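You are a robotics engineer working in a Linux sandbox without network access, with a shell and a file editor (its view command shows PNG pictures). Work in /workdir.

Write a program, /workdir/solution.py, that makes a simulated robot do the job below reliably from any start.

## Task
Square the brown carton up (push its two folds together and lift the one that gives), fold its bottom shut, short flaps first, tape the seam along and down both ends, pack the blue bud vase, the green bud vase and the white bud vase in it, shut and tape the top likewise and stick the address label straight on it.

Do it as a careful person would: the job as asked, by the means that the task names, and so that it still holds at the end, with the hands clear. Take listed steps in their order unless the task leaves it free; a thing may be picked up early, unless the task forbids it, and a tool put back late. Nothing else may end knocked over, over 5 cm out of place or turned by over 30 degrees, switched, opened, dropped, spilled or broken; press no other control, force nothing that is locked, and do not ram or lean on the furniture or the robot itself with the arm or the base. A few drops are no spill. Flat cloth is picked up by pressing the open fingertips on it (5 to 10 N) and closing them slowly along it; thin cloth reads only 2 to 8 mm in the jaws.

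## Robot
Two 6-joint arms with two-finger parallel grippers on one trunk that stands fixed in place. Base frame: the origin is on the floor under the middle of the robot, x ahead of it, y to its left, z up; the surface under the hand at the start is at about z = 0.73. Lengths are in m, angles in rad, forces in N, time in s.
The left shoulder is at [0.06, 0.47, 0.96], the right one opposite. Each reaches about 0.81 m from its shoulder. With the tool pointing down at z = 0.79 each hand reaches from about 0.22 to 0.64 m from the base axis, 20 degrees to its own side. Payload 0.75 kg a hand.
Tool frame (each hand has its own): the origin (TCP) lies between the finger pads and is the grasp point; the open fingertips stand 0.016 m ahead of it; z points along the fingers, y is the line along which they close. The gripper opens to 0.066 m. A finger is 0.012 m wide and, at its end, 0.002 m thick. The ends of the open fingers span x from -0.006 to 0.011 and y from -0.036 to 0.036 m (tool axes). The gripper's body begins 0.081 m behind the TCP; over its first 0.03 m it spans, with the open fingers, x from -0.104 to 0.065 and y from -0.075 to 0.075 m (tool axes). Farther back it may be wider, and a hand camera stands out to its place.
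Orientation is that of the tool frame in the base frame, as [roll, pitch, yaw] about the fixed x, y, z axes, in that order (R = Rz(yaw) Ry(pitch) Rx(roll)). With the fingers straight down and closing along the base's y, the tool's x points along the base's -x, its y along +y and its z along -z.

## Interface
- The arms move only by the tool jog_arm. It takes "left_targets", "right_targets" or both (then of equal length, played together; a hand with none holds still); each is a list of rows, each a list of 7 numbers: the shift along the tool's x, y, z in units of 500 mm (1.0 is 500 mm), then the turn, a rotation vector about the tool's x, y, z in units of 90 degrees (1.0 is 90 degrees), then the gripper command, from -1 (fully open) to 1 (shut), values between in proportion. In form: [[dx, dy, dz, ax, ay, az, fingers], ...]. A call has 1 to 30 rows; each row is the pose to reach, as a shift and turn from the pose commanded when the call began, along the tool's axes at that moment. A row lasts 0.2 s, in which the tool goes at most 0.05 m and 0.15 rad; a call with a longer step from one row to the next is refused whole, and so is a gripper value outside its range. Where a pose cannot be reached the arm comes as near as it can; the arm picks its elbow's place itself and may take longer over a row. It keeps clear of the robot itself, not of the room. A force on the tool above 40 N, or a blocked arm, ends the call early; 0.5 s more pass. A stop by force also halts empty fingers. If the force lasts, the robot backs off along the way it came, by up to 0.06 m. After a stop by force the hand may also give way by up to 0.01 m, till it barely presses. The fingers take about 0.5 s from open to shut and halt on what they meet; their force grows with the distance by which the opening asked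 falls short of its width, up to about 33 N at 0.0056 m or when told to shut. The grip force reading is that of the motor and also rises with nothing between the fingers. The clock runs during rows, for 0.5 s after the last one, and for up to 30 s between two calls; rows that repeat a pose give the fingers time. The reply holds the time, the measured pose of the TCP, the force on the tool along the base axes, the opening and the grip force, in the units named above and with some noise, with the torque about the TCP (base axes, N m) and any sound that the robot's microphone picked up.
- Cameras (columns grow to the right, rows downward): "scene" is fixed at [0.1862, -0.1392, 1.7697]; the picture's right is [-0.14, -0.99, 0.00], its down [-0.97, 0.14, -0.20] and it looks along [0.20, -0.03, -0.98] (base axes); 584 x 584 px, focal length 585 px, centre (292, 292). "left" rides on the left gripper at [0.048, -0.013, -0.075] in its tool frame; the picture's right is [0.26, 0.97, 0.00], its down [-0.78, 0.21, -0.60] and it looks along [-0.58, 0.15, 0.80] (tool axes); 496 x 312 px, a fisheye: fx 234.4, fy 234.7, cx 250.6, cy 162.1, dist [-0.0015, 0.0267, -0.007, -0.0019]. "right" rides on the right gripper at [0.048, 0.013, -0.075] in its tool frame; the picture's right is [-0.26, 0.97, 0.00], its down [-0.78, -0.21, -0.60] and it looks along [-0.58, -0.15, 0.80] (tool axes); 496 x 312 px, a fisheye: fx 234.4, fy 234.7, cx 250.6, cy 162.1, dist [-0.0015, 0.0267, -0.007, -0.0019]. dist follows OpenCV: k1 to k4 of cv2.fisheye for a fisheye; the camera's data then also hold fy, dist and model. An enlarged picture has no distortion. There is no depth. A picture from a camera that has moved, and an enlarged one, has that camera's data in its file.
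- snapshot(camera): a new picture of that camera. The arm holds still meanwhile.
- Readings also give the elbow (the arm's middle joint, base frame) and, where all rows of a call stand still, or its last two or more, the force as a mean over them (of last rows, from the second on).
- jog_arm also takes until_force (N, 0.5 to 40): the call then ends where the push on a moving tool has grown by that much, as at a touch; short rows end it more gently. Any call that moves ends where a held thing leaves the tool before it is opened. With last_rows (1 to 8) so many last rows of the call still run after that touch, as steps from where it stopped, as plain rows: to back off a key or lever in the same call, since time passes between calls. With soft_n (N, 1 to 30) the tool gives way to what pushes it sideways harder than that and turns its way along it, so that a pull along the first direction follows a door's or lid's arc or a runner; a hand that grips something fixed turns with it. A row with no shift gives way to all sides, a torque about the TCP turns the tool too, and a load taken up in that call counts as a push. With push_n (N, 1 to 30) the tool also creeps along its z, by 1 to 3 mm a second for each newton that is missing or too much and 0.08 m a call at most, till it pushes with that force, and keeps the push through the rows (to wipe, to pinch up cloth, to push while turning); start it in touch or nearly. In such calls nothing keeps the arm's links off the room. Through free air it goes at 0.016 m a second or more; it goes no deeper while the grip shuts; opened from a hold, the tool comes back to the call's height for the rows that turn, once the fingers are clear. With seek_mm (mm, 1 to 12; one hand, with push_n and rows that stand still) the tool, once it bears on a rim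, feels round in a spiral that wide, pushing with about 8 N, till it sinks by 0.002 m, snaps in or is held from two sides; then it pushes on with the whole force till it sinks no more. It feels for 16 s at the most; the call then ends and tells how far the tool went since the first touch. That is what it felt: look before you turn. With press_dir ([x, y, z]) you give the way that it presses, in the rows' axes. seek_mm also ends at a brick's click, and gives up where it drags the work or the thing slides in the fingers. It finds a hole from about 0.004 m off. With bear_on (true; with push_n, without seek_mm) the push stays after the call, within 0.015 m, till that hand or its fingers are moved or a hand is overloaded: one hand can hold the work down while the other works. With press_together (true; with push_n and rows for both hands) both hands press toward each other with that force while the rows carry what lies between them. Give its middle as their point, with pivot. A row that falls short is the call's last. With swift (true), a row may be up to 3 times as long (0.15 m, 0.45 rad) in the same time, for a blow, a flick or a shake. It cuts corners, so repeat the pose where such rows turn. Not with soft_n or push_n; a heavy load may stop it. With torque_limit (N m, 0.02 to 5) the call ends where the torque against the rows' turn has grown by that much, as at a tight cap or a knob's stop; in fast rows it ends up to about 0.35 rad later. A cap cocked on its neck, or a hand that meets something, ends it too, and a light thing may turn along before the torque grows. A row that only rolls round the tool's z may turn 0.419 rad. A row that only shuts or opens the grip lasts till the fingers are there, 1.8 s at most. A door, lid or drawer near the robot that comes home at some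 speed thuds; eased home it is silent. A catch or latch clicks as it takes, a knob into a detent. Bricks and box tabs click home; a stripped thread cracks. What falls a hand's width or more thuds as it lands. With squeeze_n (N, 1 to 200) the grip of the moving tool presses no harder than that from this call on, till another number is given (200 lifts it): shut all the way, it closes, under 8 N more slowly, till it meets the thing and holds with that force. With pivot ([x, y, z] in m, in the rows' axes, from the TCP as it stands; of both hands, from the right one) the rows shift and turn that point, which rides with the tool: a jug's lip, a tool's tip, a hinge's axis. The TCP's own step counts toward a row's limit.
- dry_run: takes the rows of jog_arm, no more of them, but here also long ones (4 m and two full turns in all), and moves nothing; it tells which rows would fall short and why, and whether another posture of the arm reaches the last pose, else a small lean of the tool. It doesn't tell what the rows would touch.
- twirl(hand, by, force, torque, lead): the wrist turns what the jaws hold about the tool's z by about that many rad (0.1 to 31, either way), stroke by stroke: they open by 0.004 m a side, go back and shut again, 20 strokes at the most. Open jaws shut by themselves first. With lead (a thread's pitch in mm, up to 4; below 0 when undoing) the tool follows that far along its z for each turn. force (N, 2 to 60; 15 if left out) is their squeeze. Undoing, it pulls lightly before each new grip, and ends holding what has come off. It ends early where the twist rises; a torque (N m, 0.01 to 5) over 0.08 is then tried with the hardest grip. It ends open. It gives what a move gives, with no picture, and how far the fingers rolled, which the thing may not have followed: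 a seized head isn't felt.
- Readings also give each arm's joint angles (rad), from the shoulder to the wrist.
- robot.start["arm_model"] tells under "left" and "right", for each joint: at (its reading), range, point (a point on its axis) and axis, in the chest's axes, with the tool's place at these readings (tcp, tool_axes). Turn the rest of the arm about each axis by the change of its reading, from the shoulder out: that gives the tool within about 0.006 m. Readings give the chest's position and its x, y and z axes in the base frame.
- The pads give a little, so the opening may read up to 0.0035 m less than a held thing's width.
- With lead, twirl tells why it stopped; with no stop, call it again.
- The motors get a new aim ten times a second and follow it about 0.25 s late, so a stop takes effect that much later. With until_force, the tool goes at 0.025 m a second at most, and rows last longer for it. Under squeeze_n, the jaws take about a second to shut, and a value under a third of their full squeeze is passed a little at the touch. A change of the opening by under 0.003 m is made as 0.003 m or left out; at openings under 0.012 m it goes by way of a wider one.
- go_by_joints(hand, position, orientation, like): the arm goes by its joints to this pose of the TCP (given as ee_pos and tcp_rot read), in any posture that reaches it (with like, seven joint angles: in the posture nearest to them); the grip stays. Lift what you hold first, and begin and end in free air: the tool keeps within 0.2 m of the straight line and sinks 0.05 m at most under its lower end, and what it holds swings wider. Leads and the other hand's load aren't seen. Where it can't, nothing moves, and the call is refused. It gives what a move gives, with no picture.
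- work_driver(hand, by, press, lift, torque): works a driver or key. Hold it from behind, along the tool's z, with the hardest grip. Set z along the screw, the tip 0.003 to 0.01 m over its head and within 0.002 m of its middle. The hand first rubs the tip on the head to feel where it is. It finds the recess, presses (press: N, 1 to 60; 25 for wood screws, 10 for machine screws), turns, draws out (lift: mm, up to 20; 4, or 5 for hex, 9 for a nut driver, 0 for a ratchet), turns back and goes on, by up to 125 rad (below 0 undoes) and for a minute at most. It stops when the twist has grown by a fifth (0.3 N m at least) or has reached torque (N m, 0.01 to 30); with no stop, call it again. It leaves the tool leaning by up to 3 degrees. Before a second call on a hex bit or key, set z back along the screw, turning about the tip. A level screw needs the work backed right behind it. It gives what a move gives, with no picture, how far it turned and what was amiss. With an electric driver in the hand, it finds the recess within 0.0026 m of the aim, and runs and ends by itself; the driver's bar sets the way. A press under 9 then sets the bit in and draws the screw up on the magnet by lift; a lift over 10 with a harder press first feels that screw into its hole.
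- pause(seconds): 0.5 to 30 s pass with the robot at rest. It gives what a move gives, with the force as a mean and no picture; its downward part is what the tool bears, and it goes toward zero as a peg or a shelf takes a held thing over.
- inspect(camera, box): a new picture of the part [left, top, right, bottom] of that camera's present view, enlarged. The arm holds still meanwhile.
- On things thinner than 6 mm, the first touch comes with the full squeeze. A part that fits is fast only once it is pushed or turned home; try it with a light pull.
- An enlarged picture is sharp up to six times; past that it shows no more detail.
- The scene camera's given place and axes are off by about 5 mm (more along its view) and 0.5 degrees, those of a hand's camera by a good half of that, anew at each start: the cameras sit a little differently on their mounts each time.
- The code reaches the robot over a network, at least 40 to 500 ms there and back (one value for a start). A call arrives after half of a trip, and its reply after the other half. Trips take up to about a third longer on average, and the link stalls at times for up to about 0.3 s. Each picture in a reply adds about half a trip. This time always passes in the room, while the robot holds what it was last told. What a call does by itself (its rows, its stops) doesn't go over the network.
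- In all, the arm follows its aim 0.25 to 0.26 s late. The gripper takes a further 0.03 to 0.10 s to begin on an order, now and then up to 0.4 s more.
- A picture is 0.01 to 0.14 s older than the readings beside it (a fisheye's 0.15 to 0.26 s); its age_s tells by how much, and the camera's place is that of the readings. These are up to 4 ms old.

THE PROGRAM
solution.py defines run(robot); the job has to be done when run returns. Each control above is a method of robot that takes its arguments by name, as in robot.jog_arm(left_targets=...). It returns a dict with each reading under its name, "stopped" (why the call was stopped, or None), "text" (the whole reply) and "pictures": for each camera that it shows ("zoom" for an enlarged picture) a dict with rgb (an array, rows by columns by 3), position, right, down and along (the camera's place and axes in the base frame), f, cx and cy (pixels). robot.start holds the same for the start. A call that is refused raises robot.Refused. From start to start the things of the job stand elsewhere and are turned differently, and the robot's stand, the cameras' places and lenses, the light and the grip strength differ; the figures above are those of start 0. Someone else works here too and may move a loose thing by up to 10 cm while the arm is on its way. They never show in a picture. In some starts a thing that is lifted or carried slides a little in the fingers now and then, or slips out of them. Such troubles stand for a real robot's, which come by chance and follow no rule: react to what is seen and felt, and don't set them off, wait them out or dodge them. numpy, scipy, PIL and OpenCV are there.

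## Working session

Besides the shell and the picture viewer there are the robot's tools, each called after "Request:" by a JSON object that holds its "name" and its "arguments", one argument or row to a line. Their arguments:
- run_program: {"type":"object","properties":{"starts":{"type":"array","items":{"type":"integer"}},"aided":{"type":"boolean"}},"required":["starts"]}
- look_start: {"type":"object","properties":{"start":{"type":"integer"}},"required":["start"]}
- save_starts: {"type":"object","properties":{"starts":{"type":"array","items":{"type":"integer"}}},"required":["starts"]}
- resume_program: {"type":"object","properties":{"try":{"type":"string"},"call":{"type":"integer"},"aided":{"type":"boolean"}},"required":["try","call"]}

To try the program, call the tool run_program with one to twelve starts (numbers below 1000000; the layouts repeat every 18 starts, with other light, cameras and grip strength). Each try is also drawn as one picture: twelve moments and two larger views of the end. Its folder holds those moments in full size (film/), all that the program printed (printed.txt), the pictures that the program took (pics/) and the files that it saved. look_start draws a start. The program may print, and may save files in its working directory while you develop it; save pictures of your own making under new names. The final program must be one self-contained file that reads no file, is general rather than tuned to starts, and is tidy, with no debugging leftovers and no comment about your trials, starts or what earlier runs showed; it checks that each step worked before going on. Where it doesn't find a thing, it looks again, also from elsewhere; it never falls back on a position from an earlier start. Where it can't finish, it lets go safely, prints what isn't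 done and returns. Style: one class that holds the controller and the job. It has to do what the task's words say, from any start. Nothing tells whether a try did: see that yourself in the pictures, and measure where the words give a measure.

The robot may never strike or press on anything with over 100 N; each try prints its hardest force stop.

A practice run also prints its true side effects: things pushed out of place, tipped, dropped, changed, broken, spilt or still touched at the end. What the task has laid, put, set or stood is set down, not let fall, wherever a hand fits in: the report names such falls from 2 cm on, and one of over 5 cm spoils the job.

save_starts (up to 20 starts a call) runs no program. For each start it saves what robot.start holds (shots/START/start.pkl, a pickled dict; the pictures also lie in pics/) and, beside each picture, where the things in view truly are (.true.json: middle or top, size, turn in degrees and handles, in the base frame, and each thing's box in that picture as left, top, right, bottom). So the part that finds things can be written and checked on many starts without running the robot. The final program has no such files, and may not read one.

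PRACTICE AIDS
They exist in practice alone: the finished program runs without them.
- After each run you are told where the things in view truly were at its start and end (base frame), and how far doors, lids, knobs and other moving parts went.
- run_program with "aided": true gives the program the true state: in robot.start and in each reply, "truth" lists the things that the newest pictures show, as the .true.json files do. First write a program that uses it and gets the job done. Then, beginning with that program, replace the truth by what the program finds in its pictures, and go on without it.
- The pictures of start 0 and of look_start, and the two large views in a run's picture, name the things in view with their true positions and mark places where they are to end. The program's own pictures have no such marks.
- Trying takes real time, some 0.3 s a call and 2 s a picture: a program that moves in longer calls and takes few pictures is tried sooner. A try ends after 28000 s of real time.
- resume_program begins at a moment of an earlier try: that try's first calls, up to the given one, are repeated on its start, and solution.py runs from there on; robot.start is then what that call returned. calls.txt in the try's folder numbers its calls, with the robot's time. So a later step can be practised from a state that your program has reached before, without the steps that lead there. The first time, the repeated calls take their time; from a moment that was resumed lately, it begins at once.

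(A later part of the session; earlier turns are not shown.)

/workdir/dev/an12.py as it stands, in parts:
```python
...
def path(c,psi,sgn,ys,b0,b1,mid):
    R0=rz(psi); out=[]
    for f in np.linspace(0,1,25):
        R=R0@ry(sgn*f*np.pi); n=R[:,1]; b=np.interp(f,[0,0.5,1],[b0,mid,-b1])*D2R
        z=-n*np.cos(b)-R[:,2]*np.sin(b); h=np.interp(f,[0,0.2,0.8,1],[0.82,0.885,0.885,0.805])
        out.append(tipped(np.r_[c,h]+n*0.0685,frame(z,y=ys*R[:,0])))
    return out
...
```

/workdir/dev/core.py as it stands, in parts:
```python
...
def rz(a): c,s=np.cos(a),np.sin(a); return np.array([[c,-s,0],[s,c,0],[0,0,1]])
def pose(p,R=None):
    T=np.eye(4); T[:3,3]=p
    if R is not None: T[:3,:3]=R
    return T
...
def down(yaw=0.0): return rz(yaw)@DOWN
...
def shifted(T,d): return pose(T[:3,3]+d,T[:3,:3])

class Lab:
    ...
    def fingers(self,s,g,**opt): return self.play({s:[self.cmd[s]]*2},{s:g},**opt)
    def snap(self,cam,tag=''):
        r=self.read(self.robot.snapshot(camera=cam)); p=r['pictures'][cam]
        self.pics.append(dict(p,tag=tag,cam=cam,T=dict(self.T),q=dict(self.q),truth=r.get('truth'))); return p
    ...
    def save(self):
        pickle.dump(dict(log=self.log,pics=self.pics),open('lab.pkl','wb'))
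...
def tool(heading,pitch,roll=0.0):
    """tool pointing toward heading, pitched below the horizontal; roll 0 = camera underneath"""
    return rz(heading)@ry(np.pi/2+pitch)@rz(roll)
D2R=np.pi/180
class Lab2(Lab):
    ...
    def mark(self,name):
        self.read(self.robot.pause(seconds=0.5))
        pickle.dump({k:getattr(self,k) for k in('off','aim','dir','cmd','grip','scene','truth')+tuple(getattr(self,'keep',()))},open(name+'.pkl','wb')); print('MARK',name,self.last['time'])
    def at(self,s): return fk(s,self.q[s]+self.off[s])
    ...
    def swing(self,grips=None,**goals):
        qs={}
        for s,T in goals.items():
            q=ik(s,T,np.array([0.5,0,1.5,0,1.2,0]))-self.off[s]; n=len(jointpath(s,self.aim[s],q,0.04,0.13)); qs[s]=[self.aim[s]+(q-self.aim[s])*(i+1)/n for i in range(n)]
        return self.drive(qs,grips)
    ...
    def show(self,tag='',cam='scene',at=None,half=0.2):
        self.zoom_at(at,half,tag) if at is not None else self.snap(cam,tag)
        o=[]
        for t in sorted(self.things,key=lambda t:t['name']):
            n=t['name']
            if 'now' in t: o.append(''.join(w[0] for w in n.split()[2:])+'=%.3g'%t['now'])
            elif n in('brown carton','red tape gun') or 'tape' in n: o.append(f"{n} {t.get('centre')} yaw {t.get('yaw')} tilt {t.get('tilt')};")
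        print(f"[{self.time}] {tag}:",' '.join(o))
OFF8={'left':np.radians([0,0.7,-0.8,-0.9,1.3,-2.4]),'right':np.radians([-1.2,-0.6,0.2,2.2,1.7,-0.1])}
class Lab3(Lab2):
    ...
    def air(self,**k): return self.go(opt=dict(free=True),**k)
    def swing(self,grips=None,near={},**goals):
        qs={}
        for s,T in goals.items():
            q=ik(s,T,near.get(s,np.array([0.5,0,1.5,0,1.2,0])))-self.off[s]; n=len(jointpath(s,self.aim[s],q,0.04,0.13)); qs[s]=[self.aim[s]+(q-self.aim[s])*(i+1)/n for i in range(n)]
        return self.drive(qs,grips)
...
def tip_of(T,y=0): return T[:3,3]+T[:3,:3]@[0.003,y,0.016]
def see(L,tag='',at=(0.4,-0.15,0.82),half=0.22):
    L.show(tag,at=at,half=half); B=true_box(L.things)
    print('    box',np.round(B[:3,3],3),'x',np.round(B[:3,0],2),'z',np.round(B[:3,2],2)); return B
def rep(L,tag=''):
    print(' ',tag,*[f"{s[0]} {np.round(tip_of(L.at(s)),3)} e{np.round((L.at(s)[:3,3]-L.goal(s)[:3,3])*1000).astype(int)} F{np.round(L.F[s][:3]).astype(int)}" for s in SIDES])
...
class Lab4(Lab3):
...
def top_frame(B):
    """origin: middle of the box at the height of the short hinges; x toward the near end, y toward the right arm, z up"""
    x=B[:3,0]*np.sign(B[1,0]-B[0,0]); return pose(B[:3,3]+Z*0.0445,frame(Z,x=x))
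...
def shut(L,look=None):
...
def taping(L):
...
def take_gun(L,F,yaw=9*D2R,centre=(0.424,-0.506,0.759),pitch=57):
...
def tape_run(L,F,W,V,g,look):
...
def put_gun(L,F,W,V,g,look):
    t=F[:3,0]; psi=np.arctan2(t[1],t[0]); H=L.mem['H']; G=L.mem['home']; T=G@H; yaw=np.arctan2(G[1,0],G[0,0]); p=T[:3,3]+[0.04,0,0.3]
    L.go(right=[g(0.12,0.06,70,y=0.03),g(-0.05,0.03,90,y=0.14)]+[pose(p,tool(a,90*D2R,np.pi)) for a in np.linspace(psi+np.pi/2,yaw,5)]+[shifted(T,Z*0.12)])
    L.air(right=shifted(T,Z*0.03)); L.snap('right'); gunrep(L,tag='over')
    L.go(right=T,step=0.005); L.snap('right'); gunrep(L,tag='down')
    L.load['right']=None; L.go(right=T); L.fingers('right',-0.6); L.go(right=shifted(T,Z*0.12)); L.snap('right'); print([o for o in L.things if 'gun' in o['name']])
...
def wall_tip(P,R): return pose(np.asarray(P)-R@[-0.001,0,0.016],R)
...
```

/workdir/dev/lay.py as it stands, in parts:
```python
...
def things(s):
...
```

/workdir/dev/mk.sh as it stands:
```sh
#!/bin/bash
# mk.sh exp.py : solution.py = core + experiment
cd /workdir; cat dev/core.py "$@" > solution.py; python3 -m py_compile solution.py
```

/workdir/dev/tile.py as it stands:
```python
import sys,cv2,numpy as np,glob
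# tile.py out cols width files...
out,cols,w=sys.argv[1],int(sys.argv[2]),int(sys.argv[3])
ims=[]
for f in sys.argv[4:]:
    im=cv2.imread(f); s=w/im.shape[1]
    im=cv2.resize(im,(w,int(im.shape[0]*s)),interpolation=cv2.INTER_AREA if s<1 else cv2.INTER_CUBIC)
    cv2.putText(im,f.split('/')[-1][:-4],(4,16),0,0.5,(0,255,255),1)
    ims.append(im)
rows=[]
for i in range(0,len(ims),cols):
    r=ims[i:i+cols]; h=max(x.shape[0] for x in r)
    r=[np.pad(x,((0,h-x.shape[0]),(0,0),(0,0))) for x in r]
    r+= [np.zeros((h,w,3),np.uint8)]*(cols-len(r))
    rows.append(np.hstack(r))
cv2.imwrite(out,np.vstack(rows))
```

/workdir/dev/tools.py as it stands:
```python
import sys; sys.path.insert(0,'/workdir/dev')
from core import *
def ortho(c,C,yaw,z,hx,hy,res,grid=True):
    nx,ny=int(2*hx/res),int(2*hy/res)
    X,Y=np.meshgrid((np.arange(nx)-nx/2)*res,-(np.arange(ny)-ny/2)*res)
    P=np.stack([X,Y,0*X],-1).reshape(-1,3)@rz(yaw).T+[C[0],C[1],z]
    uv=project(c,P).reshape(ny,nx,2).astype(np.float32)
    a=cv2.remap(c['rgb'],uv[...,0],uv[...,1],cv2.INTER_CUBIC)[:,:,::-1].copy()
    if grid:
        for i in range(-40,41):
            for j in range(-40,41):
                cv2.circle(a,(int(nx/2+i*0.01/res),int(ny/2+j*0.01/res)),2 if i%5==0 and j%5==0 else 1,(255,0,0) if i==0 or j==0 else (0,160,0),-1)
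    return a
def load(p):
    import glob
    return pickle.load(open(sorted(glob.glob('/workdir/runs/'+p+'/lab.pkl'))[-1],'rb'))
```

```bash
cd /workdir && head -24 runs/061_start8/printed.txt | cut -c1-170; ls runs/061_start8/pics | tail -32 | grep png | tr '\n' ' '; P=$(ls runs/061_start8/pics/*_left.png | tail -6 | head -2); Q=$(ls runs/061_start8/pics/*_right.png | tail -4); python3 dev/tile.py view/a.png 3 420 $P $Q $(ls runs/061_start8/pics/*zoom.png | tail -1); tail -2 runs/061_start8/calls.txt
```

```text
[254.1] : brown carton [0.448, -0.13, 0.78] yaw -25.0 tilt 90; btf=5.9 bw=91.3 ftf=0.2 lbf=89.9 ltf=0 lw=88.7 rbf=89.9 rtf=0 rw=88.7
    box [ 0.42  -0.191  0.78 ] x [ 0.91 -0.42  0.  ] z [0. 0. 1.]
[254.1] : brown carton [0.448, -0.13, 0.78] yaw -25.0 tilt 90; bbf=90.2 btf=5.9 bw=91.3 ftf=0.2 lbf=89.9 ltf=0 lw=88.7 rbf=89.9 rtf=0 rw=88.7
[array([0.348, 0.215, 0.777]), array([0.331, 0.12 , 0.777]), array([0.42 , 0.15 , 0.777])]
open 0.02 12.5
[267.4] : brown carton [0.448, -0.13, 0.78] yaw -25.0 tilt 90; bbf=90.2 bw=91.3 fbf=90.3 ftf=0.2 lbf=89.9 ltf=0 lw=88.7 rbf=89.9 rtf=0 rw=88.7
      vase [0.348, 0.215, 0.777] tilt 0 [0.742, 0.812]
      vase [0.334, -0.023, 0.789] tilt 1 [0.754, 0.825]
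      vase [0.42, 0.15, 0.777] tilt 0 [0.742, 0.812]
[272.9] : brown carton [0.448, -0.13, 0.78] yaw -25.0 tilt 90; bbf=90.2 bw=91.3 ftf=0.2 lbf=89.9 ltf=0 lw=88.7 rbf=89.9 rtf=0 rw=88.7
      vase [0.348, 0.215, 0.777] tilt 0 [0.742, 0.812]
      vase [0.333, -0.022, 0.765] tilt 0 [0.73, 0.8]
      vase [0.42, 0.15, 0.777] tilt 0 [0.742, 0.812]
[ 1.047  0.653  1.059 -0.049  1.395  3.032]
open 0.0223 12.9
   l [0.337 0.157 0.933] e[-1  4 -1] F[ 5 -5 -1] r [ 0.39  -0.157  0.813] e[ 5  9 15] F[ 2  2 19]
      vase [ 0.236 -0.338 -0.048] tilt 0 [0.742, 0.812]
      vase [ 0.044 -0.015 -0.033] tilt 12 [0.752, 0.832]
      vase [ 0.144 -0.309 -0.048] tilt 0 [0.742, 0.812]
[297.6] : brown carton [0.447, -0.13, 0.78] yaw -25.0 tilt 90; bbf=90.2 btf=5.9 bw=91.3 ftf=-1.5 ltf=0 lw=88.7 rtf=0 rw=88.7
    box [ 0.42  -0.192  0.78 ] x [ 0.91 -0.42  0.  ] z [-0.  0.  1.]
      vase [ 0.236 -0.338 -0.048] tilt 0 [0.742, 0.812]
      vase [ 0.052 -0.018 -0.053] tilt 0 [0.737, 0.807]
      vase [ 0.144 -0.309 -0.048] tilt 0 [0.742, 0.812]
220_zoom.png 224_zoom.png 228_right.png 231_right.png 235_right.png 237_right.png 240_zoom.png 244_left.png 247_left.png 250_zoom.png 254_zoom.png 258_right.png 261_right.png 265_right.png 267_right.png 271_zoom.png 226 375.0 s inspect
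227 376.1 s pause
```

View /workdir/view/a.png

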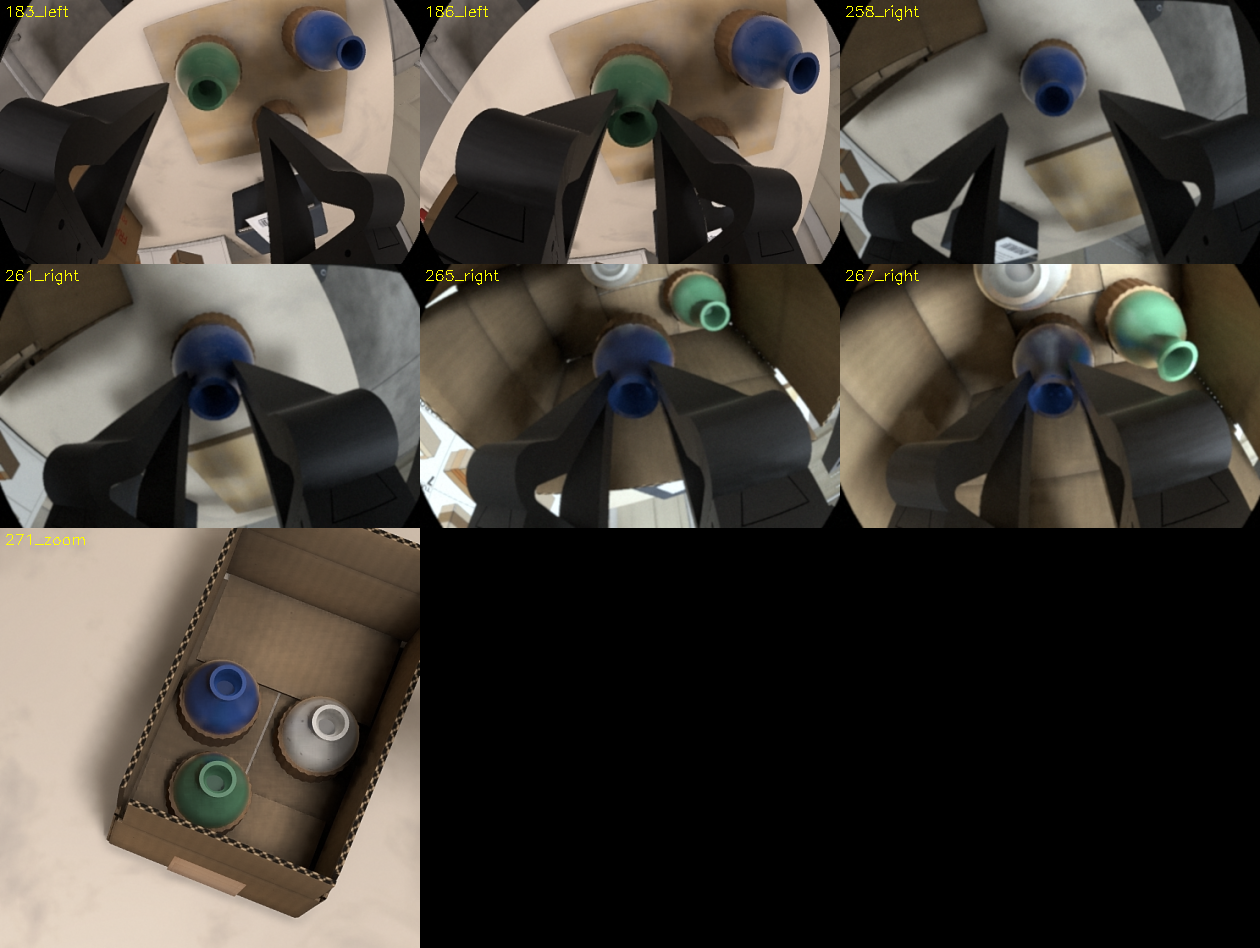

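```bash
cd /workdir
cat > dev/e36.py <<'E'
def run(robot):
    L=Lab4(robot,OFF8,'/workdir/runs/061_start8/packed.pkl')
    try:
        L.fingers('left',-1,squeeze_n=200); L.fingers('right',1,squeeze_n=200)
        shut(L); L.mark('shut'); L.mem.pop('F'); a=taping(L)
        take_gun(L,a[0],14*D2R,(0.432,-0.52,0.759)); L.mark('gun'); tape_run(L,*a); put_gun(L,*a); see(L); L.mark('taped')
    finally: L.save()
E
dev/mk.sh dev/e36.py
```

```text
(no output)
```

Request:
{"name": "resume_program", "arguments": {
  "try": "061_start8",
  "call": 227,
  "aided": true
}}

```text
start 8: the program crashed; ended at 379 s after 3 calls; force stops 0; side effects: none; picture: runs/062_start8/film.png
truly, at the start (base frame, m): brown carton middle [0.401, -0.127, 0.732], turned -82.0 degrees; bud vase middle [0.348, 0.215, 0.777], turned 75.0 degrees; brown carton inside top [0.359, -0.133, 0.798], turned -82.0 degrees; bud vase middle [0.331, 0.12, 0.777], turned 75.0 degrees; bud vase middle [0.42, 0.15, 0.777], turned 75.0 degrees; address label middle [0.538, 0.106, 0.805], turned -89.0 degrees; brown carton left wall middle [0.396, -0.092, 0.738], turned to 2.0 degrees (shut 90.0, open 0.0); brown carton front bottom flap middle [0.321, -0.138, 0.732], turned to 0.0 degrees (shut 90.0, open 0.0); brown carton left bottom flap middle [0.319, -0.103, 0.738], turned to 0.0 degrees (shut 90.0, open 0.0); brown carton back wall middle [0.42, -0.255, 0.74], turned to 178.0 degrees (shut 90.0, open 0.0); brown carton back bottom flap middle [0.339, -0.267, 0.74], turned to 0.0 degrees (shut 90.0, open 0.0); brown carton left top flap middle [0.473, -0.081, 0.738], turned to 0.0 degrees (shut 90.0, open 0.0); brown carton front top flap middle [0.482, -0.115, 0.732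], turned to 0.0 degrees (shut 90.0, open 0.0); vase board middle [0.377, 0.157, 0.736], turned -105.0 degrees; brown carton back top flap middle [0.5, -0.244, 0.74], turned to 0.0 degrees (shut 90.0, open 0.0); label feeder middle [0.57, 0.106, 0.767], turned -89.0 degrees
truly, at the end (base frame, m): brown carton middle [0.447, -0.13, 0.78], turned -25.0 degrees; bud vase middle [0.352, -0.025, 0.765], turned 79.0 degrees; brown carton inside top [0.419, -0.191, 0.738], turned -25.0 degrees; bud vase middle [0.381, -0.153, 0.772], turned 85.0 degrees; bud vase middle [0.416, -0.226, 0.769], turned 78.0 degrees; address label middle [0.538, 0.106, 0.805], turned -89.0 degrees; brown carton back top flap middle [0.395, -0.249, 0.861], turned to 5.9 degrees (shut 90.0, open 0.0); vase board middle [0.377, 0.157, 0.736], turned -105.0 degrees; brown carton left top flap middle [0.328, -0.148, 0.857], turned to 0.0 degrees (shut 90.0, open 0.0); brown carton back wall middle [0.393, -0.253, 0.78], turned to 91.3 degrees (shut 90.0, open 0.0); brown carton right top flap middle [0.513, -0.235, 0.857], turned to 0.0 degrees (shut 90.0, open 0.0); brown carton front top flap middle [0.448, -0.13, 0.861], turned to -1.5 degrees (shut 90.0, open 0.0); brown carton left wall middle [0.328, -0.148, 0.78], turned to 88.7 degrees (shut 90.0, open 0.0); label feeder middle [0.57, 0.106, 0.767], turned -89.0 degrees; brown carton back bottom flap middle [0.407, -0.223, 0.732], turned to 90.2 degrees (shut 90.0, open 0.0); brown carton right wall middle [0.513, -0.235, 0.78], turned to 88.7 degrees (shut 90.0, open 0.0)
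truly, parts that move: brown carton left wall turns from 90 (shut) to 0 (open) degrees: 2 at the start, 2 to 88.7 on the way, 88.7 at the end; brown carton front bottom flap turns from 90 (shut) to 0 (open) degrees: 0 at the start, 0 to 90.3 on the way, 90.3 at the end; brown carton left bottom flap turns from 90 (shut) to 0 (open) degrees: 0 at the start, 0 to 89.9 on the way, 89.9 at the end; brown carton back wall turns from 90 (shut) to 0 (open) degrees: 178 at the start, 91.3 to 178 on the way, 91.3 at the end; brown carton back bottom flap turns from 90 (shut) to 0 (open) degrees: 0 at the start, 0 to 90.2 on the way, 90.2 at the end; brown carton left top flap turns from 90 (shut) to 0 (open) degrees: 0 at the start, 0 to 0 on the way, 0 at the end; brown carton front top flap turns from 90 (shut) to 0 (open) degrees: 0 at the start, -1.5 to 0.2 on the way, -1.5 at the end; brown carton back top flap turns from 90 (shut) to 0 (open) degrees: 0 at the start, 0 to 5.9 on the way, 5.9 at the end
[378.9] : brown carton [0.447, -0.13, 0.78] yaw -25.0 tilt 90; bbf=90.2 btf=5.9 bw=91.3 ftf=-1.5 ltf=0 lw=88.7 rtf=0 rw=88.7
    box [ 0.42  -0.192  0.78 ] x [ 0.91 -0.42  0.  ] z [-0.  0.  1.]
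Traceback (most recent call last):
  File "solution.py", line 498, in run
    shut(L); L.mark('shut'); L.mem.pop('F'); a=taping(L)
    ~~~~^^^
  File "solution.py", line 346, in shut
    L.swing(left=shifted(l(0,0.03)[0],Z*0.06),right=shifted(r(0,0.02)[0],Z*0.05),grips=dict(left=-1,right=1),near=dict(right=np.array([0.5,0,1.5,0,1.2,-1])))
    ~~~~~~~^^^^^^^^^^^^^^^^^^^^^^^^^^^^^^^^^^^^^^^^^^^^^^^^^^^^^^^^^^^^^^^^^^^^^^^^^^^^^^^^^^^^^^^^^^^^^^^^^^^^^^^^^^^^^^^^^^^^^^^^^^^^^^^^^^^^^^^^^^^^^^^^^^
  File "solution.py", line 258, in swing
    q=ik(s,T,near.get(s,np.array([0.5,0,1.5,0,1.2,0])))-self.off[s]; n=len(jointpath(s,self.aim[s],q,0.04,0.13)); qs[s]=[self.aim[s]+(q-self.aim[s])*(i+1)/n for i in range(n)]
      ~~~~~~~~~~~~~~~~~~~~~~~~~~~~~~~~~~~~~~~~~~~~~~~~~^~~~~~~~~~~~
TypeError: unsupported operand type(s) for -: 'NoneType' and 'float'
```

```bash
cd /workdir
cat >> dev/core.py <<'E'
def shove(L,site,psi1,N=6,z=0.785):
    F=top_frame(see(L)); c0=F[:2,3]; psi0=np.arctan2(F[1,0],F[0,0])
    def both(f,h,o=0,force=0):
        psi=psi0+(psi1-psi0)*f; t=rz(psi)[:,0]; p=np.r_[c0+(np.array(site)-c0)*f,h]
        return (wall_tip(p+t*(0.1035+o),tool(psi-np.pi-12*D2R,48*D2R,0)),-t*force),(wall_tip(p-t*(0.1035+o),tool(psi-32*D2R,50*D2R,0)),t*force)
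    def go(steps,**k): P=[both(*a) for a in steps]; return L.go(left=[p[0] for p in P],right=[p[1] for p in P],**k)
    l,r=both(0,z+0.02,0.02); L.air(left=l[0],right=r[0])
    l,r=both(0,z,0.012); L.air(left=l[0],right=r[0]); rep(L)
    go([(0,z,0),(0,z,0,N)],step=0.004); go([(1,z,0,N)],step=0.008); rep(L)
    go([(1,z,0,0),(1,z,0.025),(1,0.93,0.03)],step=0.015); see(L)
def label_grab(L,skew=-20):
    L.show(at=[0.54,0.1,0.8],half=0.12); t=L.truth['address label']; a=(t['yaw']+90)*D2R; d=rz(a)[:,0]; P=np.array(t['centre'])-d*0.041
    R=tool(a+skew*D2R,32*D2R,-np.pi/2); T=pose(P-R[:,2]*0.016,R); h=rz(a+skew*D2R)[:,0]
    L.swing(left=shifted(T,Z*0.08-h*0.04),grips=dict(left=0.1),near=dict(left=np.array([0.9,0.3,1.8,0.5,0.5,-1.5]))); print(L.q['left'])
    L.air(left=shifted(T,-h*0.04)); L.air(left=shifted(T,-h*0.02)); L.snap('left'); L.air(left=T); L.snap('left'); L.fingers('left',1); L.snap('left'); print(L.open)
    def lab(): L.show(at=tip_of(L.at('left'))+d*0.03,half=0.1); print([{k:v for k,v in o.items() if k!='box'} for o in L.things if 'address' in o['name']],tip_of(L.at('left')))
    lab(); L.go(left=shifted(T,Z*0.02-d*0.02),step=0.008); lab(); L.go(left=shifted(T,Z*0.08-d*0.09),step=0.015); lab(); L.snap('left')
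E
cat > dev/e36.py <<'E'
def run(robot):
    L=Lab4(robot,OFF8,'/workdir/runs/060_start8/upright.pkl')
    try:
        shove(L,(0.39,-0.2),150*D2R)
        L.swing(right=pose([0.3,-0.35,1.0],down(0.0)))
        shut(L); L.mark('shut'); L.mem.pop('F'); a=taping(L)
        take_gun(L,a[0],14*D2R,(0.432,-0.52,0.759)); L.mark('gun'); tape_run(L,*a); put_gun(L,*a); see(L); L.mark('taped')
        label_grab(L); L.mark('label')
    finally: L.save()
E
dev/mk.sh dev/e36.py
```

```text
(no output)
```

Request:
{"name": "resume_program", "arguments": {
  "try": "060_start8",
  "call": 139,
  "aided": true
}}

```text
start 8: the program crashed; ended at 320 s after 30 calls; force stops 3, the hardest at 40 N; side effects: none; picture: runs/063_start8/film.png
truly, at the start (base frame, m): brown carton middle [0.401, -0.127, 0.732], turned -82.0 degrees; bud vase middle [0.348, 0.215, 0.777], turned 75.0 degrees; brown carton inside top [0.359, -0.133, 0.798], turned -82.0 degrees; bud vase middle [0.331, 0.12, 0.777], turned 75.0 degrees; bud vase middle [0.42, 0.15, 0.777], turned 75.0 degrees; address label middle [0.538, 0.106, 0.805], turned -89.0 degrees; brown carton left wall middle [0.396, -0.092, 0.738], turned to 2.0 degrees (shut 90.0, open 0.0); brown carton front bottom flap middle [0.321, -0.138, 0.732], turned to 0.0 degrees (shut 90.0, open 0.0); brown carton left bottom flap middle [0.319, -0.103, 0.738], turned to 0.0 degrees (shut 90.0, open 0.0); brown carton back wall middle [0.42, -0.255, 0.74], turned to 178.0 degrees (shut 90.0, open 0.0); brown carton back bottom flap middle [0.339, -0.267, 0.74], turned to 0.0 degrees (shut 90.0, open 0.0); brown carton left top flap middle [0.473, -0.081, 0.738], turned to 0.0 degrees (shut 90.0, open 0.0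); brown carton front top flap middle [0.482, -0.115, 0.732], turned to 0.0 degrees (shut 90.0, open 0.0); vase board middle [0.377, 0.157, 0.736], turned -105.0 degrees; brown carton back top flap middle [0.5, -0.244, 0.74], turned to 0.0 degrees (shut 90.0, open 0.0); label feeder middle [0.57, 0.106, 0.767], turned -89.0 degrees
truly, at the end (base frame, m): brown carton middle [0.481, -0.333, 0.78], turned -77.0 degrees; bud vase middle [0.348, 0.215, 0.777], turned 75.0 degrees; brown carton inside top [0.416, -0.349, 0.738], turned -77.0 degrees; bud vase middle [0.331, 0.12, 0.777], turned 75.0 degrees; bud vase middle [0.42, 0.15, 0.777], turned 75.0 degrees; address label middle [0.538, 0.106, 0.805], turned -89.0 degrees; brown carton left top flap middle [0.393, -0.251, 0.857], turned to 0.9 degrees (shut 90.0, open 0.0); brown carton back top flap middle [0.355, -0.366, 0.861], turned to 5.8 degrees (shut 90.0, open 0.0); brown carton front top flap middle [0.481, -0.333, 0.861], turned to 0.9 degrees (shut 90.0, open 0.0); brown carton left wall middle [0.393, -0.251, 0.78], turned to 88.7 degrees (shut 90.0, open 0.0); brown carton back wall middle [0.352, -0.367, 0.78], turned to 91.3 degrees (shut 90.0, open 0.0); brown carton right top flap middle [0.44, -0.449, 0.857], turned to 1.0 degrees (shut 90.0, open 0.0); brown carton left bottom flap middle [0.401, -0.283, 0.736], turned to 89.8 degrees (shut 90.0, open 0.0); brown carton back bottom flap middle [0.384, -0.359, 0.732], turned to 90.0 degrees (shut 90.0, open 0.0); brown carton front bottom flap middle [0.449, -0.341, 0.732], turned to 90.2 degrees (shut 90.0, open 0.0); brown carton right wall middle [0.44, -0.449, 0.78], turned to 88.7 degrees (shut 90.0, open 0.0)
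truly, parts that move: brown carton left wall turns from 90 (shut) to 0 (open) degrees: 2 at the start, 2 to 88.8 on the way, 88.7 at the end; brown carton front bottom flap turns from 90 (shut) to 0 (open) degrees: 0 at the start, 0 to 90.3 on the way, 90.2 at the end; brown carton left bottom flap turns from 90 (shut) to 0 (open) degrees: 0 at the start, 0 to 89.9 on the way, 89.8 at the end; brown carton back wall turns from 90 (shut) to 0 (open) degrees: 178 at the start, 91.3 to 178 on the way, 91.3 at the end; brown carton back bottom flap turns from 90 (shut) to 0 (open) degrees: 0 at the start, 0 to 90.2 on the way, 90 at the end; brown carton left top flap turns from 90 (shut) to 0 (open) degrees: 0 at the start, 0 to 2.8 on the way, 0.9 at the end; brown carton front top flap turns from 90 (shut) to 0 (open) degrees: 0 at the start, 0 to 3 on the way, 0.9 at the end; brown carton back top flap turns from 90 (shut) to 0 (open) degrees: 0 at the start, 0 to 5.9 on the way, 5.8 at the end
.149, 0.78] yaw -24.0 tilt 90; btf=5.9 bw=91.4 fbf=90.3 ftf=3 lbf=89.9 ltf=2.8 lw=88.7 rbf=89.9 rtf=2.8 rw=88.7
    box [ 0.374 -0.21   0.78 ] x [ 0.92 -0.4  -0.  ] z [ 0. -0.  1.]
   >> ['stopped in row 2 (left hand): the force on the tool passed its limit at 40 N (the readings are from after the stop); the commanded pose is now the measured one']
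   >> ['stopped in row 3 (left hand): the force on the tool passed its limit at 40 N (the readings are from after the stop); the commanded pose is now the measured one']
  narrow l [ 0.361 -0.129  0.82 ] e[-10  -4  -3] F[-7  9  0] r [ 0.482 -0.265  0.967] e[ 31 -40  27] F[ 2 -5 -6]
[298.3] : brown carton [0.47, -0.187, 0.876] yaw -39.0 tilt 92; bbf=90 bw=91.3 fbf=90.2 ftf=1.4 lbf=89.8 ltf=2.8 lw=88.7 rbf=89.8 rtf=1.5 rw=88.7
    box [ 0.431 -0.241  0.874] x [ 0.56 -0.45  0.7 ] z [-0.58  0.4   0.72]
  in l [ 0.37  -0.127  0.818] e[-1 -1 -5] F[  3 -14  -3] r [ 0.405 -0.25   0.93 ] e[ 21 -29   4] F[1 0 5]
[305.2] : brown carton [0.481, -0.333, 0.78] yaw -77.0 tilt 90; bbf=90 btf=5.8 bw=91.3 fbf=90.2 ftf=0.9 lbf=89.8 ltf=0.9 lw=88.7 rtf=1 rw=88.7
    box [ 0.417 -0.35   0.78 ] x [ 0.24 -0.97 -0.  ] z [-0. -0.  1.]
  brace l [ 0.37  -0.126  0.818] e[-1  0 -5] F[ 1 -5 -2] r [ 0.375 -0.289  0.92 ] e[ 25 -26   9] F[-10  -6   1]
[319.9] : brown carton [0.481, -0.333, 0.78] yaw -77.0 tilt 90; bbf=90 btf=5.8 bw=91.3 fbf=90.2 ftf=0.9 lbf=89.8 ltf=0.9 lw=88.7 rtf=1 rw=88.7
    box [ 0.417 -0.35   0.78 ] x [ 0.24 -0.97 -0.  ] z [-0. -0.  1.]
Traceback (most recent call last):
  File "solution.py", line 516, in run
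    shut(L); L.mark('shut'); L.mem.pop('F'); a=taping(L)
    ~~~~^^^
  File "solution.py", line 364, in shut
    L.go(left=l(0,0.004),right=brace(0),step=0.015); rep(L,'fork'); look(); a0=0
    ~~~~^^^^^^^^^^^^^^^^^^^^^^^^^^^^^^^^^^^^^^^^^^^
  File "solution.py", line 309, in go
    qs[s]=self.joints(s,p); Fs[s]=f
          ~~~~~~~~~~~^^^^^
  File "solution.py", line 182, in joints
    if n is None or (n-self.off[s]<QMIN).any() or (n-self.off[s]>QMAX).any(): raise RuntimeError(f'{s} cannot reach {T[:3,3]} {n}')
                                                                              ^^^^^^^^^^^^^^^^^^^^^^^^^^^^^^^^^^^^^^^^^^^^^^^^^^^^^
RuntimeError: left cannot reach [ 0.3895 -0.1896  0.8932] None
```

```bash
cd /workdir && head -20 runs/063_start8/printed.txt | cut -c1-220; python3 dev/tile.py view/a.png 3 420 $(ls runs/063_start8/pics/*zoom.png | tail -8 | head -6)
```

```text
[254.1] : brown carton [0.448, -0.13, 0.78] yaw -25.0 tilt 90; btf=5.9 bw=91.3 ftf=0.2 lbf=89.9 ltf=0 lw=88.7 rbf=89.9 rtf=0 rw=88.7
    box [ 0.42  -0.191  0.78 ] x [ 0.91 -0.42  0.  ] z [0. 0. 1.]
   l [ 0.314 -0.143  0.785] e[ 1 -2  3] F[-4 17  5] r [ 0.527 -0.242  0.782] e[ 0  0 -1] F[6 1 4]
   l [ 0.297 -0.146  0.782] e[-2  0  0] F[ -3 -18  -9] r [ 0.48  -0.256  0.784] e[-1 -1  1] F[26  0 -7]
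[263.4] : brown carton [0.424, -0.142, 0.78] yaw -31.0 tilt 90; btf=5.9 bw=91.3 ftf=0.2 lbf=89.9 ltf=0 lw=88.7 rbf=89.9 rtf=0 rw=88.7
    box [ 0.39 -0.2   0.78] x [ 0.86 -0.51 -0.  ] z [ 0. -0.  1.]
[267.7] : brown carton [0.424, -0.142, 0.78] yaw -31.0 tilt 90; bbf=90.2 btf=5.9 bw=91.3 fbf=90.3 ftf=0.2 lbf=89.9 ltf=0 lw=88.7 rtf=0 rw=88.7
    box [ 0.39 -0.2   0.78] x [ 0.86 -0.51 -0.  ] z [ 0. -0.  1.]
  ready l [ 0.317 -0.105  0.873] e[1 0 0] F[-4 14  3] r [ 0.495 -0.254  0.867] e[ 0 -2  0] F[5 1 6]
   >> ['stopped in row 7 (right hand): the force on the tool passed its limit at 40 N (the readings are from after the stop); the commanded pose is now the measured one']
  in l [ 0.315 -0.135  0.857] e[0 0 0] F[  2 -14  -3] r [ 0.481 -0.253  0.869] e[0 0 0] F[-19  -8  -1]
[273.9] : brown carton [0.419, -0.155, 0.782] yaw -27.0 tilt 90; btf=5.9 bw=91.3 fbf=90.3 ftf=1.4 lbf=89.9 ltf=2.3 lw=88.7 rbf=89.9 rtf=1.6 rw=88.7
    box [ 0.389 -0.215  0.782] x [ 0.89 -0.46  0.02] z [-0.02  0.01  1.  ]
  over l [ 0.3   -0.14   0.856] e[-16  -5  -1] F[-7 -8 -2] r [ 0.48  -0.243  0.808] e[ 24 -16  11] F[17 -2 12]
[276.8] : brown carton [0.4, -0.149, 0.78] yaw -24.0 tilt 90; btf=5.9 bw=91.4 fbf=90.3 ftf=3 lbf=89.9 ltf=2.8 lw=88.7 rbf=89.9 rtf=2.8 rw=88.7
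    box [ 0.374 -0.21   0.78 ] x [ 0.92 -0.4  -0.  ] z [ 0. -0.  1.]
   >> ['stopped in row 2 (left hand): the force on the tool passed its limit at 40 N (the readings are from after the stop); the commanded pose is now the measured one']
   >> ['stopped in row 3 (left hand): the force on the tool passed its limit at 40 N (the readings are from after the stop); the commanded pose is now the measured one']
  narrow l [ 0.361 -0.129  0.82 ] e[-10  -4  -3] F[-7  9  0] r [ 0.482 -0.265  0.967] e[ 31 -40  27] F[ 2 -5 -6]
[298.3] : brown carton [0.47, -0.187, 0.876] yaw -39.0 tilt 92; bbf=90 bw=91.3 fbf=90.2 ftf=1.4 lbf=89.8 ltf=2.8 lw=88.7 rbf=89.8 rtf=1.5 rw=88.7
```

View /workdir/view/a.png

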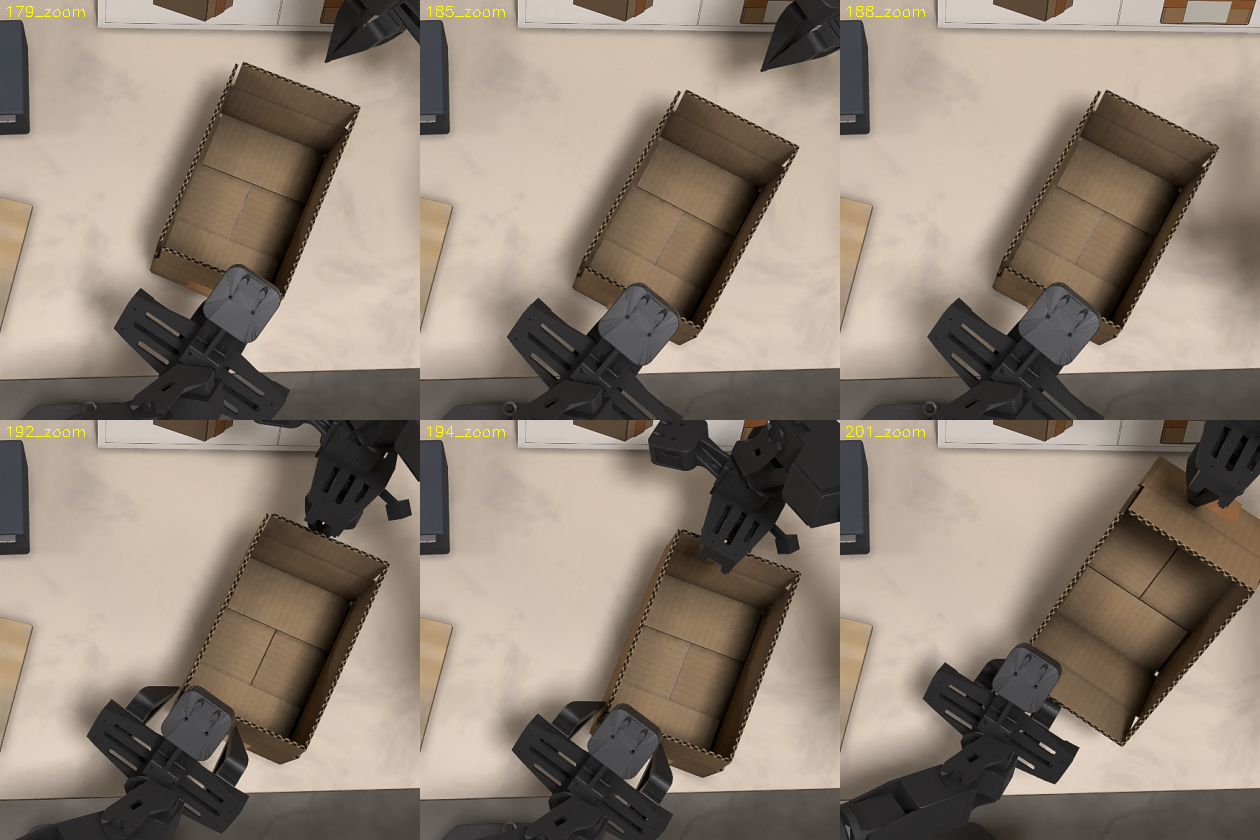

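```bash
cd /workdir && python3 - <<'E'
import pickle,glob
for r in ['025','029','037','047','055','060']:
    f=glob.glob(f'runs/{r}_start8/lab.pkl')[0]; d=pickle.load(open(f,'rb')); last=None
    for p in d['pics']:
        a={t['name']:t.get('now') for t in p.get('truth') or []}
        v=tuple(a.get(f'brown carton {n} top flap') for n in('back','front','left','right'))
        if v!=last and v[0] is not None or v[1] is not None and v!=last: print(r,v,end='; ')
        last=v
    print()
E
```

```text
025 (0.0, 0.1, None, -0.0); 025 (0.0, None, -0.0, 0.0); 025 (0.0, None, -0.0, None); 
029 (0.0, 0.1, -0.0, 0.0); 029 (0.0, None, None, 0.0); 029 (0.0, None, None, None); 
037 (0.0, None, None, None); 037 (3.1, None, -0.0, 0.0); 037 (2.6, None, -0.0, 0.0); 037 (1.8, -0.0, -0.0, None); 037 (18.6, -2.1, -0.0, None); 037 (6.4, 1.1, -0.0, None); 037 (6.5, 0.0, -0.0, None); 037 (6.5, -0.1, -0.0, None); 037 (6.5, 3.8, -0.0, None); 037 (7.9, 2.4, -0.0, None); 037 (8.8, 1.4, -0.0, None); 
047 (None, 1.4, -0.0, None); 047 (None, 1.2, -0.0, None); 047 (None, 1.1, -0.0, None); 
055 (None, -0.1, -0.0, None); 055 (7.1, None, -0.0, None); 055 (7.1, -0.0, None, None); 055 (7.1, None, -0.0, None); 
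060 (7.1, None, -0.0, None); 060 (5.9, 0.2, -0.0, -0.0); 
```

```bash
cd /workdir
cat dev/an3.py dev/an4.py | cut -c1-260; python3 - <<'E'
import sys; sys.path.insert(0,'/workdir/dev')
from lay import *
for s in range(18):
    T=things(s); f=lambda n:(np.round(T[n]['centre'][:2],2).tolist(),T[n]['yaw']) if n in T else None
    print(s,f('brown carton'),f('vase board'),f('label feeder'),f('red tape gun'))
E
```

```text
from tools import *
from scipy.optimize import least_squares
from scipy.ndimage import map_coordinates
def flat_outline():
    a,b,h,f=0.165,0.161,0.048,0.1135
    pts=[(-a,-h),(-b,-h),(-b,-f),(b,-f),(b,-h),(a,-h),(a,h),(b,h),(b,f),(-b,f),(-b,h),(-a,h),(-a,-h)]
    P=[];N=[]
    for p,q in zip(pts,pts[1:]):
        p,q=np.array(p),np.array(q); l=np.linalg.norm(q-p)
        if l<0.01: continue
        n=int(l/0.006); t=(q-p)/l
        for k in range(n):
            x=p+(q-p)*(k+0.5)/n; P.append([*x,0]); N.append([t[1],-t[0],0])
    return np.array(P),np.array(N)
def moved(c,x):
    R=rot(x[3:]); return dict(c,position=c['position']+x[:3],right=R@c['right'],down=R@c['down'],along=R@c['along'])
def samp(im,uv): return map_coordinates(im,[uv[...,1],uv[...,0]],order=1,mode='constant',cval=np.nan)
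def fitcam(c,C,yaw,dbg=None):
    P,N=flat_outline(); R=rz(yaw); N=N@R.T
    top=np.where(P[:,0]<-0.035,0.007+(P[:,0]+0.165)*0.035,0.0115); bot=np.where(P[:,0]<0.035,0,(P[:,0]-0.035)*0.035)
    P=P@R.T+[C[0],C[1],0.73]
    facing=((c['position']-P)*N).sum(1)>0
    P[:,2]+=np.where(facing,bot,top)
    im=cv2.GaussianBlur(c['rgb'].astype(np.float32),(0,0),0.7)+8
    feat=np.log(im[...,0]/im[...,2])-0.3*np.log(im.mean(2)); dark=cv2.dilate((im.max(2)<65).astype(np.uint8),np.ones((3,3)))>0
    feat[dark]=np.nan
    best=(-1e9,None)
    for a in np.arange(-8,8.1,1):
      for b in np.arange(-8,8.1,1):
        for g in (-5,-2.5,0,2.5,5):
            x=np.r_[0,0,0,np.radians(a*c['right']+b*c['down']+g*c['along'])]; cc=moved(c,x)
            d=samp(feat,project(cc,P-N*0.008))-samp(feat,project(cc,P+N*0.008))
            s=np.nansum(np.clip(d,-0.3,0.3))
            if s>best[0]: best=(s,x)
    x=best[1]
    for rng in (10,6,3,2):
        cc=moved(c,x); u=project(cc,P); T=np.cross([0,0,1],N); t=project(cc,P+T*0.001)-u; t/=np.linalg.norm(t,axis=1,keepdims=True)
        n=np.column_stack([t[:,1],-t[:,0]]); n*=np.sign(((project(cc,P+N*0.001)-u)*n).sum(1))[:,None]
        k=np.arange(-rng,rng+0.01,0.25); S=u[:,None]+k[None,:,None]*n[:,None]
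        g=samp(feat,S-n[:,None]*1.2)-samp(feat,S+n[:,None]*1.2); bad=np.isnan(g).any(1); g=np.nan_to_num(g); j=g.argmax(1); good=~bad&(g.max(1)>0.15)
        tgt=u+k[j][:,None]*n
        f=lambda x: np.r_[((project(moved(c,x),P[good])-tgt[good])*n[good]).sum(1),x[:3]/0.03]
        r=least_squares(f,x,loss='soft_l1',f_scale=0.5,x_scale=0.01); x=r.x
    res=np.abs(r.fun[:-3]); cov=np.linalg.inv(r.jac.T@r.jac+1e-9*np.eye(6))
    if dbg is not None:
        v=c['rgb'][:,:,::-1].copy()
        for p in project(c,P): cv2.circle(v,tuple(int(round(a)) for a in p),0,(255,0,0),-1)
        for p,gd in zip(project(moved(c,x),P),good): cv2.circle(v,tuple(int(round(a)) for a in p),1,(0,255,0) if gd else (0,0,255),-1)
        dbg.append(v)
    return x,good.sum(),np.median(res),cov,(P[good],tgt[good],n[good])
if __name__=='__main__':
    a=np.radians(-81.8); C=np.array([0.401,-0.127,0.732])+rz(a)@[0.065,0,0]
    out={}
    for run in ('006_start8','006_start26'):
        D=load(run); dbg=[]; out[run]=[]
        for p in D['pics'][2:]:
            s=p['cam']; x,n,res,cov,obs=fitcam(p,C,a,dbg); T=p['T'][s]
            tip=x[:3]+(rot(x[3:])-np.eye(3))@(T[:3,3]-p['position'])
            out[run].append((s,p['q'][s],x,cov,n,res,obs))
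            if run[-1]=='8': print(s,n,'%.2f'%res,'tcp',np.round(tip*1000).astype(int),'rot(tool)',np.round(np.degrees(T[:3,:3].T@x[3:]),1),'sd',np.round(np.sqrt(np.diag(cov))[:3].max()*1000,1),np.round(p['q'][s],1))
    pickle.dump(out,open('dev/an3.pkl','wb'))
    cv2.imwrite('view/a.png',np.vstack([np.hstack(dbg[i:i+9:3]) for i in (0,9,22,31)]))
from tools import *
from scipy.optimize import least_squares
out=pickle.load(open('dev/an3.pkl','rb'))
def grav(s,q):
    T,P,A=chain(s,q); g=np.array([0,0,-9.81])
    ms=[((P[1]+P[2])/2,0.8,1),((P[2]+P[4])/2,0.8,2),(P[4]+T[:3,2]*0.1-T[:3,0]*0.01,0.8,5)]
    return np.array([sum(np.dot(A[j],np.cross(c-P[j],m*g)) for c,m,k in ms if k>=j) for j in range(6)])
for run in out:
    D=load(run); pics=D['pics'][2:]
    for s in SIDES:
        idx=[i for i,p in enumerate(pics) if p['cam']==s]
        def cam(i,x,mode):
            p=pics[i]; q=p['q'][s]; T0=fk(s,q)
            dq=x[:6].copy()
            if 'g' in mode: dq+=grav(s,q)*x[12:18]*0.01
            T=fk(s,q+dq)
            if 'w' in mode: T=pose(T[:3,3]+x[18:21],rot(x[21:24])@T[:3,:3])
            M=T@pose(x[6:9],rot(x[9:12]))@inv(T0)
            R=M[:3,:3]
            return dict(p,position=R@p['position']+M[:3,3],right=R@p['right'],down=R@p['down'],along=R@p['along'])
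        for mode in ('','g','gw'):
            def f(x):
                r=[]
                for i in idx:
                    P,t,n=out[run][i][6]; r.append(((project(cam(i,x,mode),P)-t)*n).sum(1)[::3])
                return np.r_[np.concatenate(r),x[:6]/0.1,x[6:9]/0.003,x[9:12]/0.006,x[12:18]/3,x[18:21]/0.02,x[21:24]/0.1]
            r=least_squares(f,np.zeros(24),loss='soft_l1',x_scale=0.01); x=r.x
            print(run,s,mode,'rms %.2f'%np.sqrt(np.mean(r.fun[:-24]**2)),'dq',np.round(np.degrees(x[:6]),1),'cam',np.round(x[6:9]*1000,1),np.round(np.degrees(x[9:12]),1),'g',np.round(x[12:18],1) if 'g' in mode else '',*((np.round(x[18:21]*1000,1),np.round(np.d
0 ([0.41, -0.23], -92.0) ([0.36, 0.01], 89.0) ([0.57, -0.04], -74.0) None
1 ([0.47, -0.21], -123) ([0.39, 0.14], -86.0) ([0.59, -0.01], -103.0) None
2 ([0.48, -0.21], -89.0) ([0.42, 0.05], -92.0) ([0.63, 0.07], -88.0) None
3 ([0.49, -0.26], -109) ([0.4, -0.01], -109.0) None ([0.47, -0.57], -10.0)
4 ([0.47, -0.28], -113.0) ([0.4, -0.02], -172.0) ([0.61, -0.03], -61.0) None
5 ([0.39, -0.12], -96.0) ([0.39, 0.18], 165.0) ([0.58, 0.17], -91.0) None
6 ([0.49, -0.2], -99) ([0.37, 0.07], 152.0) ([0.57, 0.1], -88.0) ([0.42, -0.52], -11.0)
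7 ([0.39, -0.25], -107) ([0.38, 0.03], 99.0) None ([0.43, -0.63], 11.0)
8 ([0.4, -0.13], -82.0) ([0.38, 0.16], -105.0) ([0.57, 0.11], -89.0) None
9 ([0.46, -0.08], -104.0) ([0.36, 0.19], -179.0) ([0.58, 0.2], -90.0) None
10 ([0.36, -0.18], -77.0) ([0.34, 0.16], 174.0) ([0.54, 0.06], -90.0) None
11 ([0.39, -0.33], -63.0) ([0.33, 0.06], 87.0) ([0.51, -0.05], -80.0) None
12 ([0.36, -0.28], -46.0) ([0.32, 0.04], 82.0) ([0.52, -0.09], -92.0) None
13 ([0.44, -0.18], -98.0) ([0.37, 0.07], -74.0) ([0.56, 0.01], -84.0) None
14 ([0.48, -0.21], -85) ([0.36, 0.03], -99.0) ([0.56, 0.11], -59.0) None
15 ([0.44, -0.22], -91.0) ([0.34, 0.1], -172.0) ([0.53, 0.04], -96.0) None
16 ([0.46, -0.11], -125.0) ([0.38, 0.17], -47.0) ([0.58, 0.11], -88.0) None
17 ([0.48, -0.24], -77) ([0.4, 0.16], 86.0) ([0.62, 0.02], -88.0) None
```

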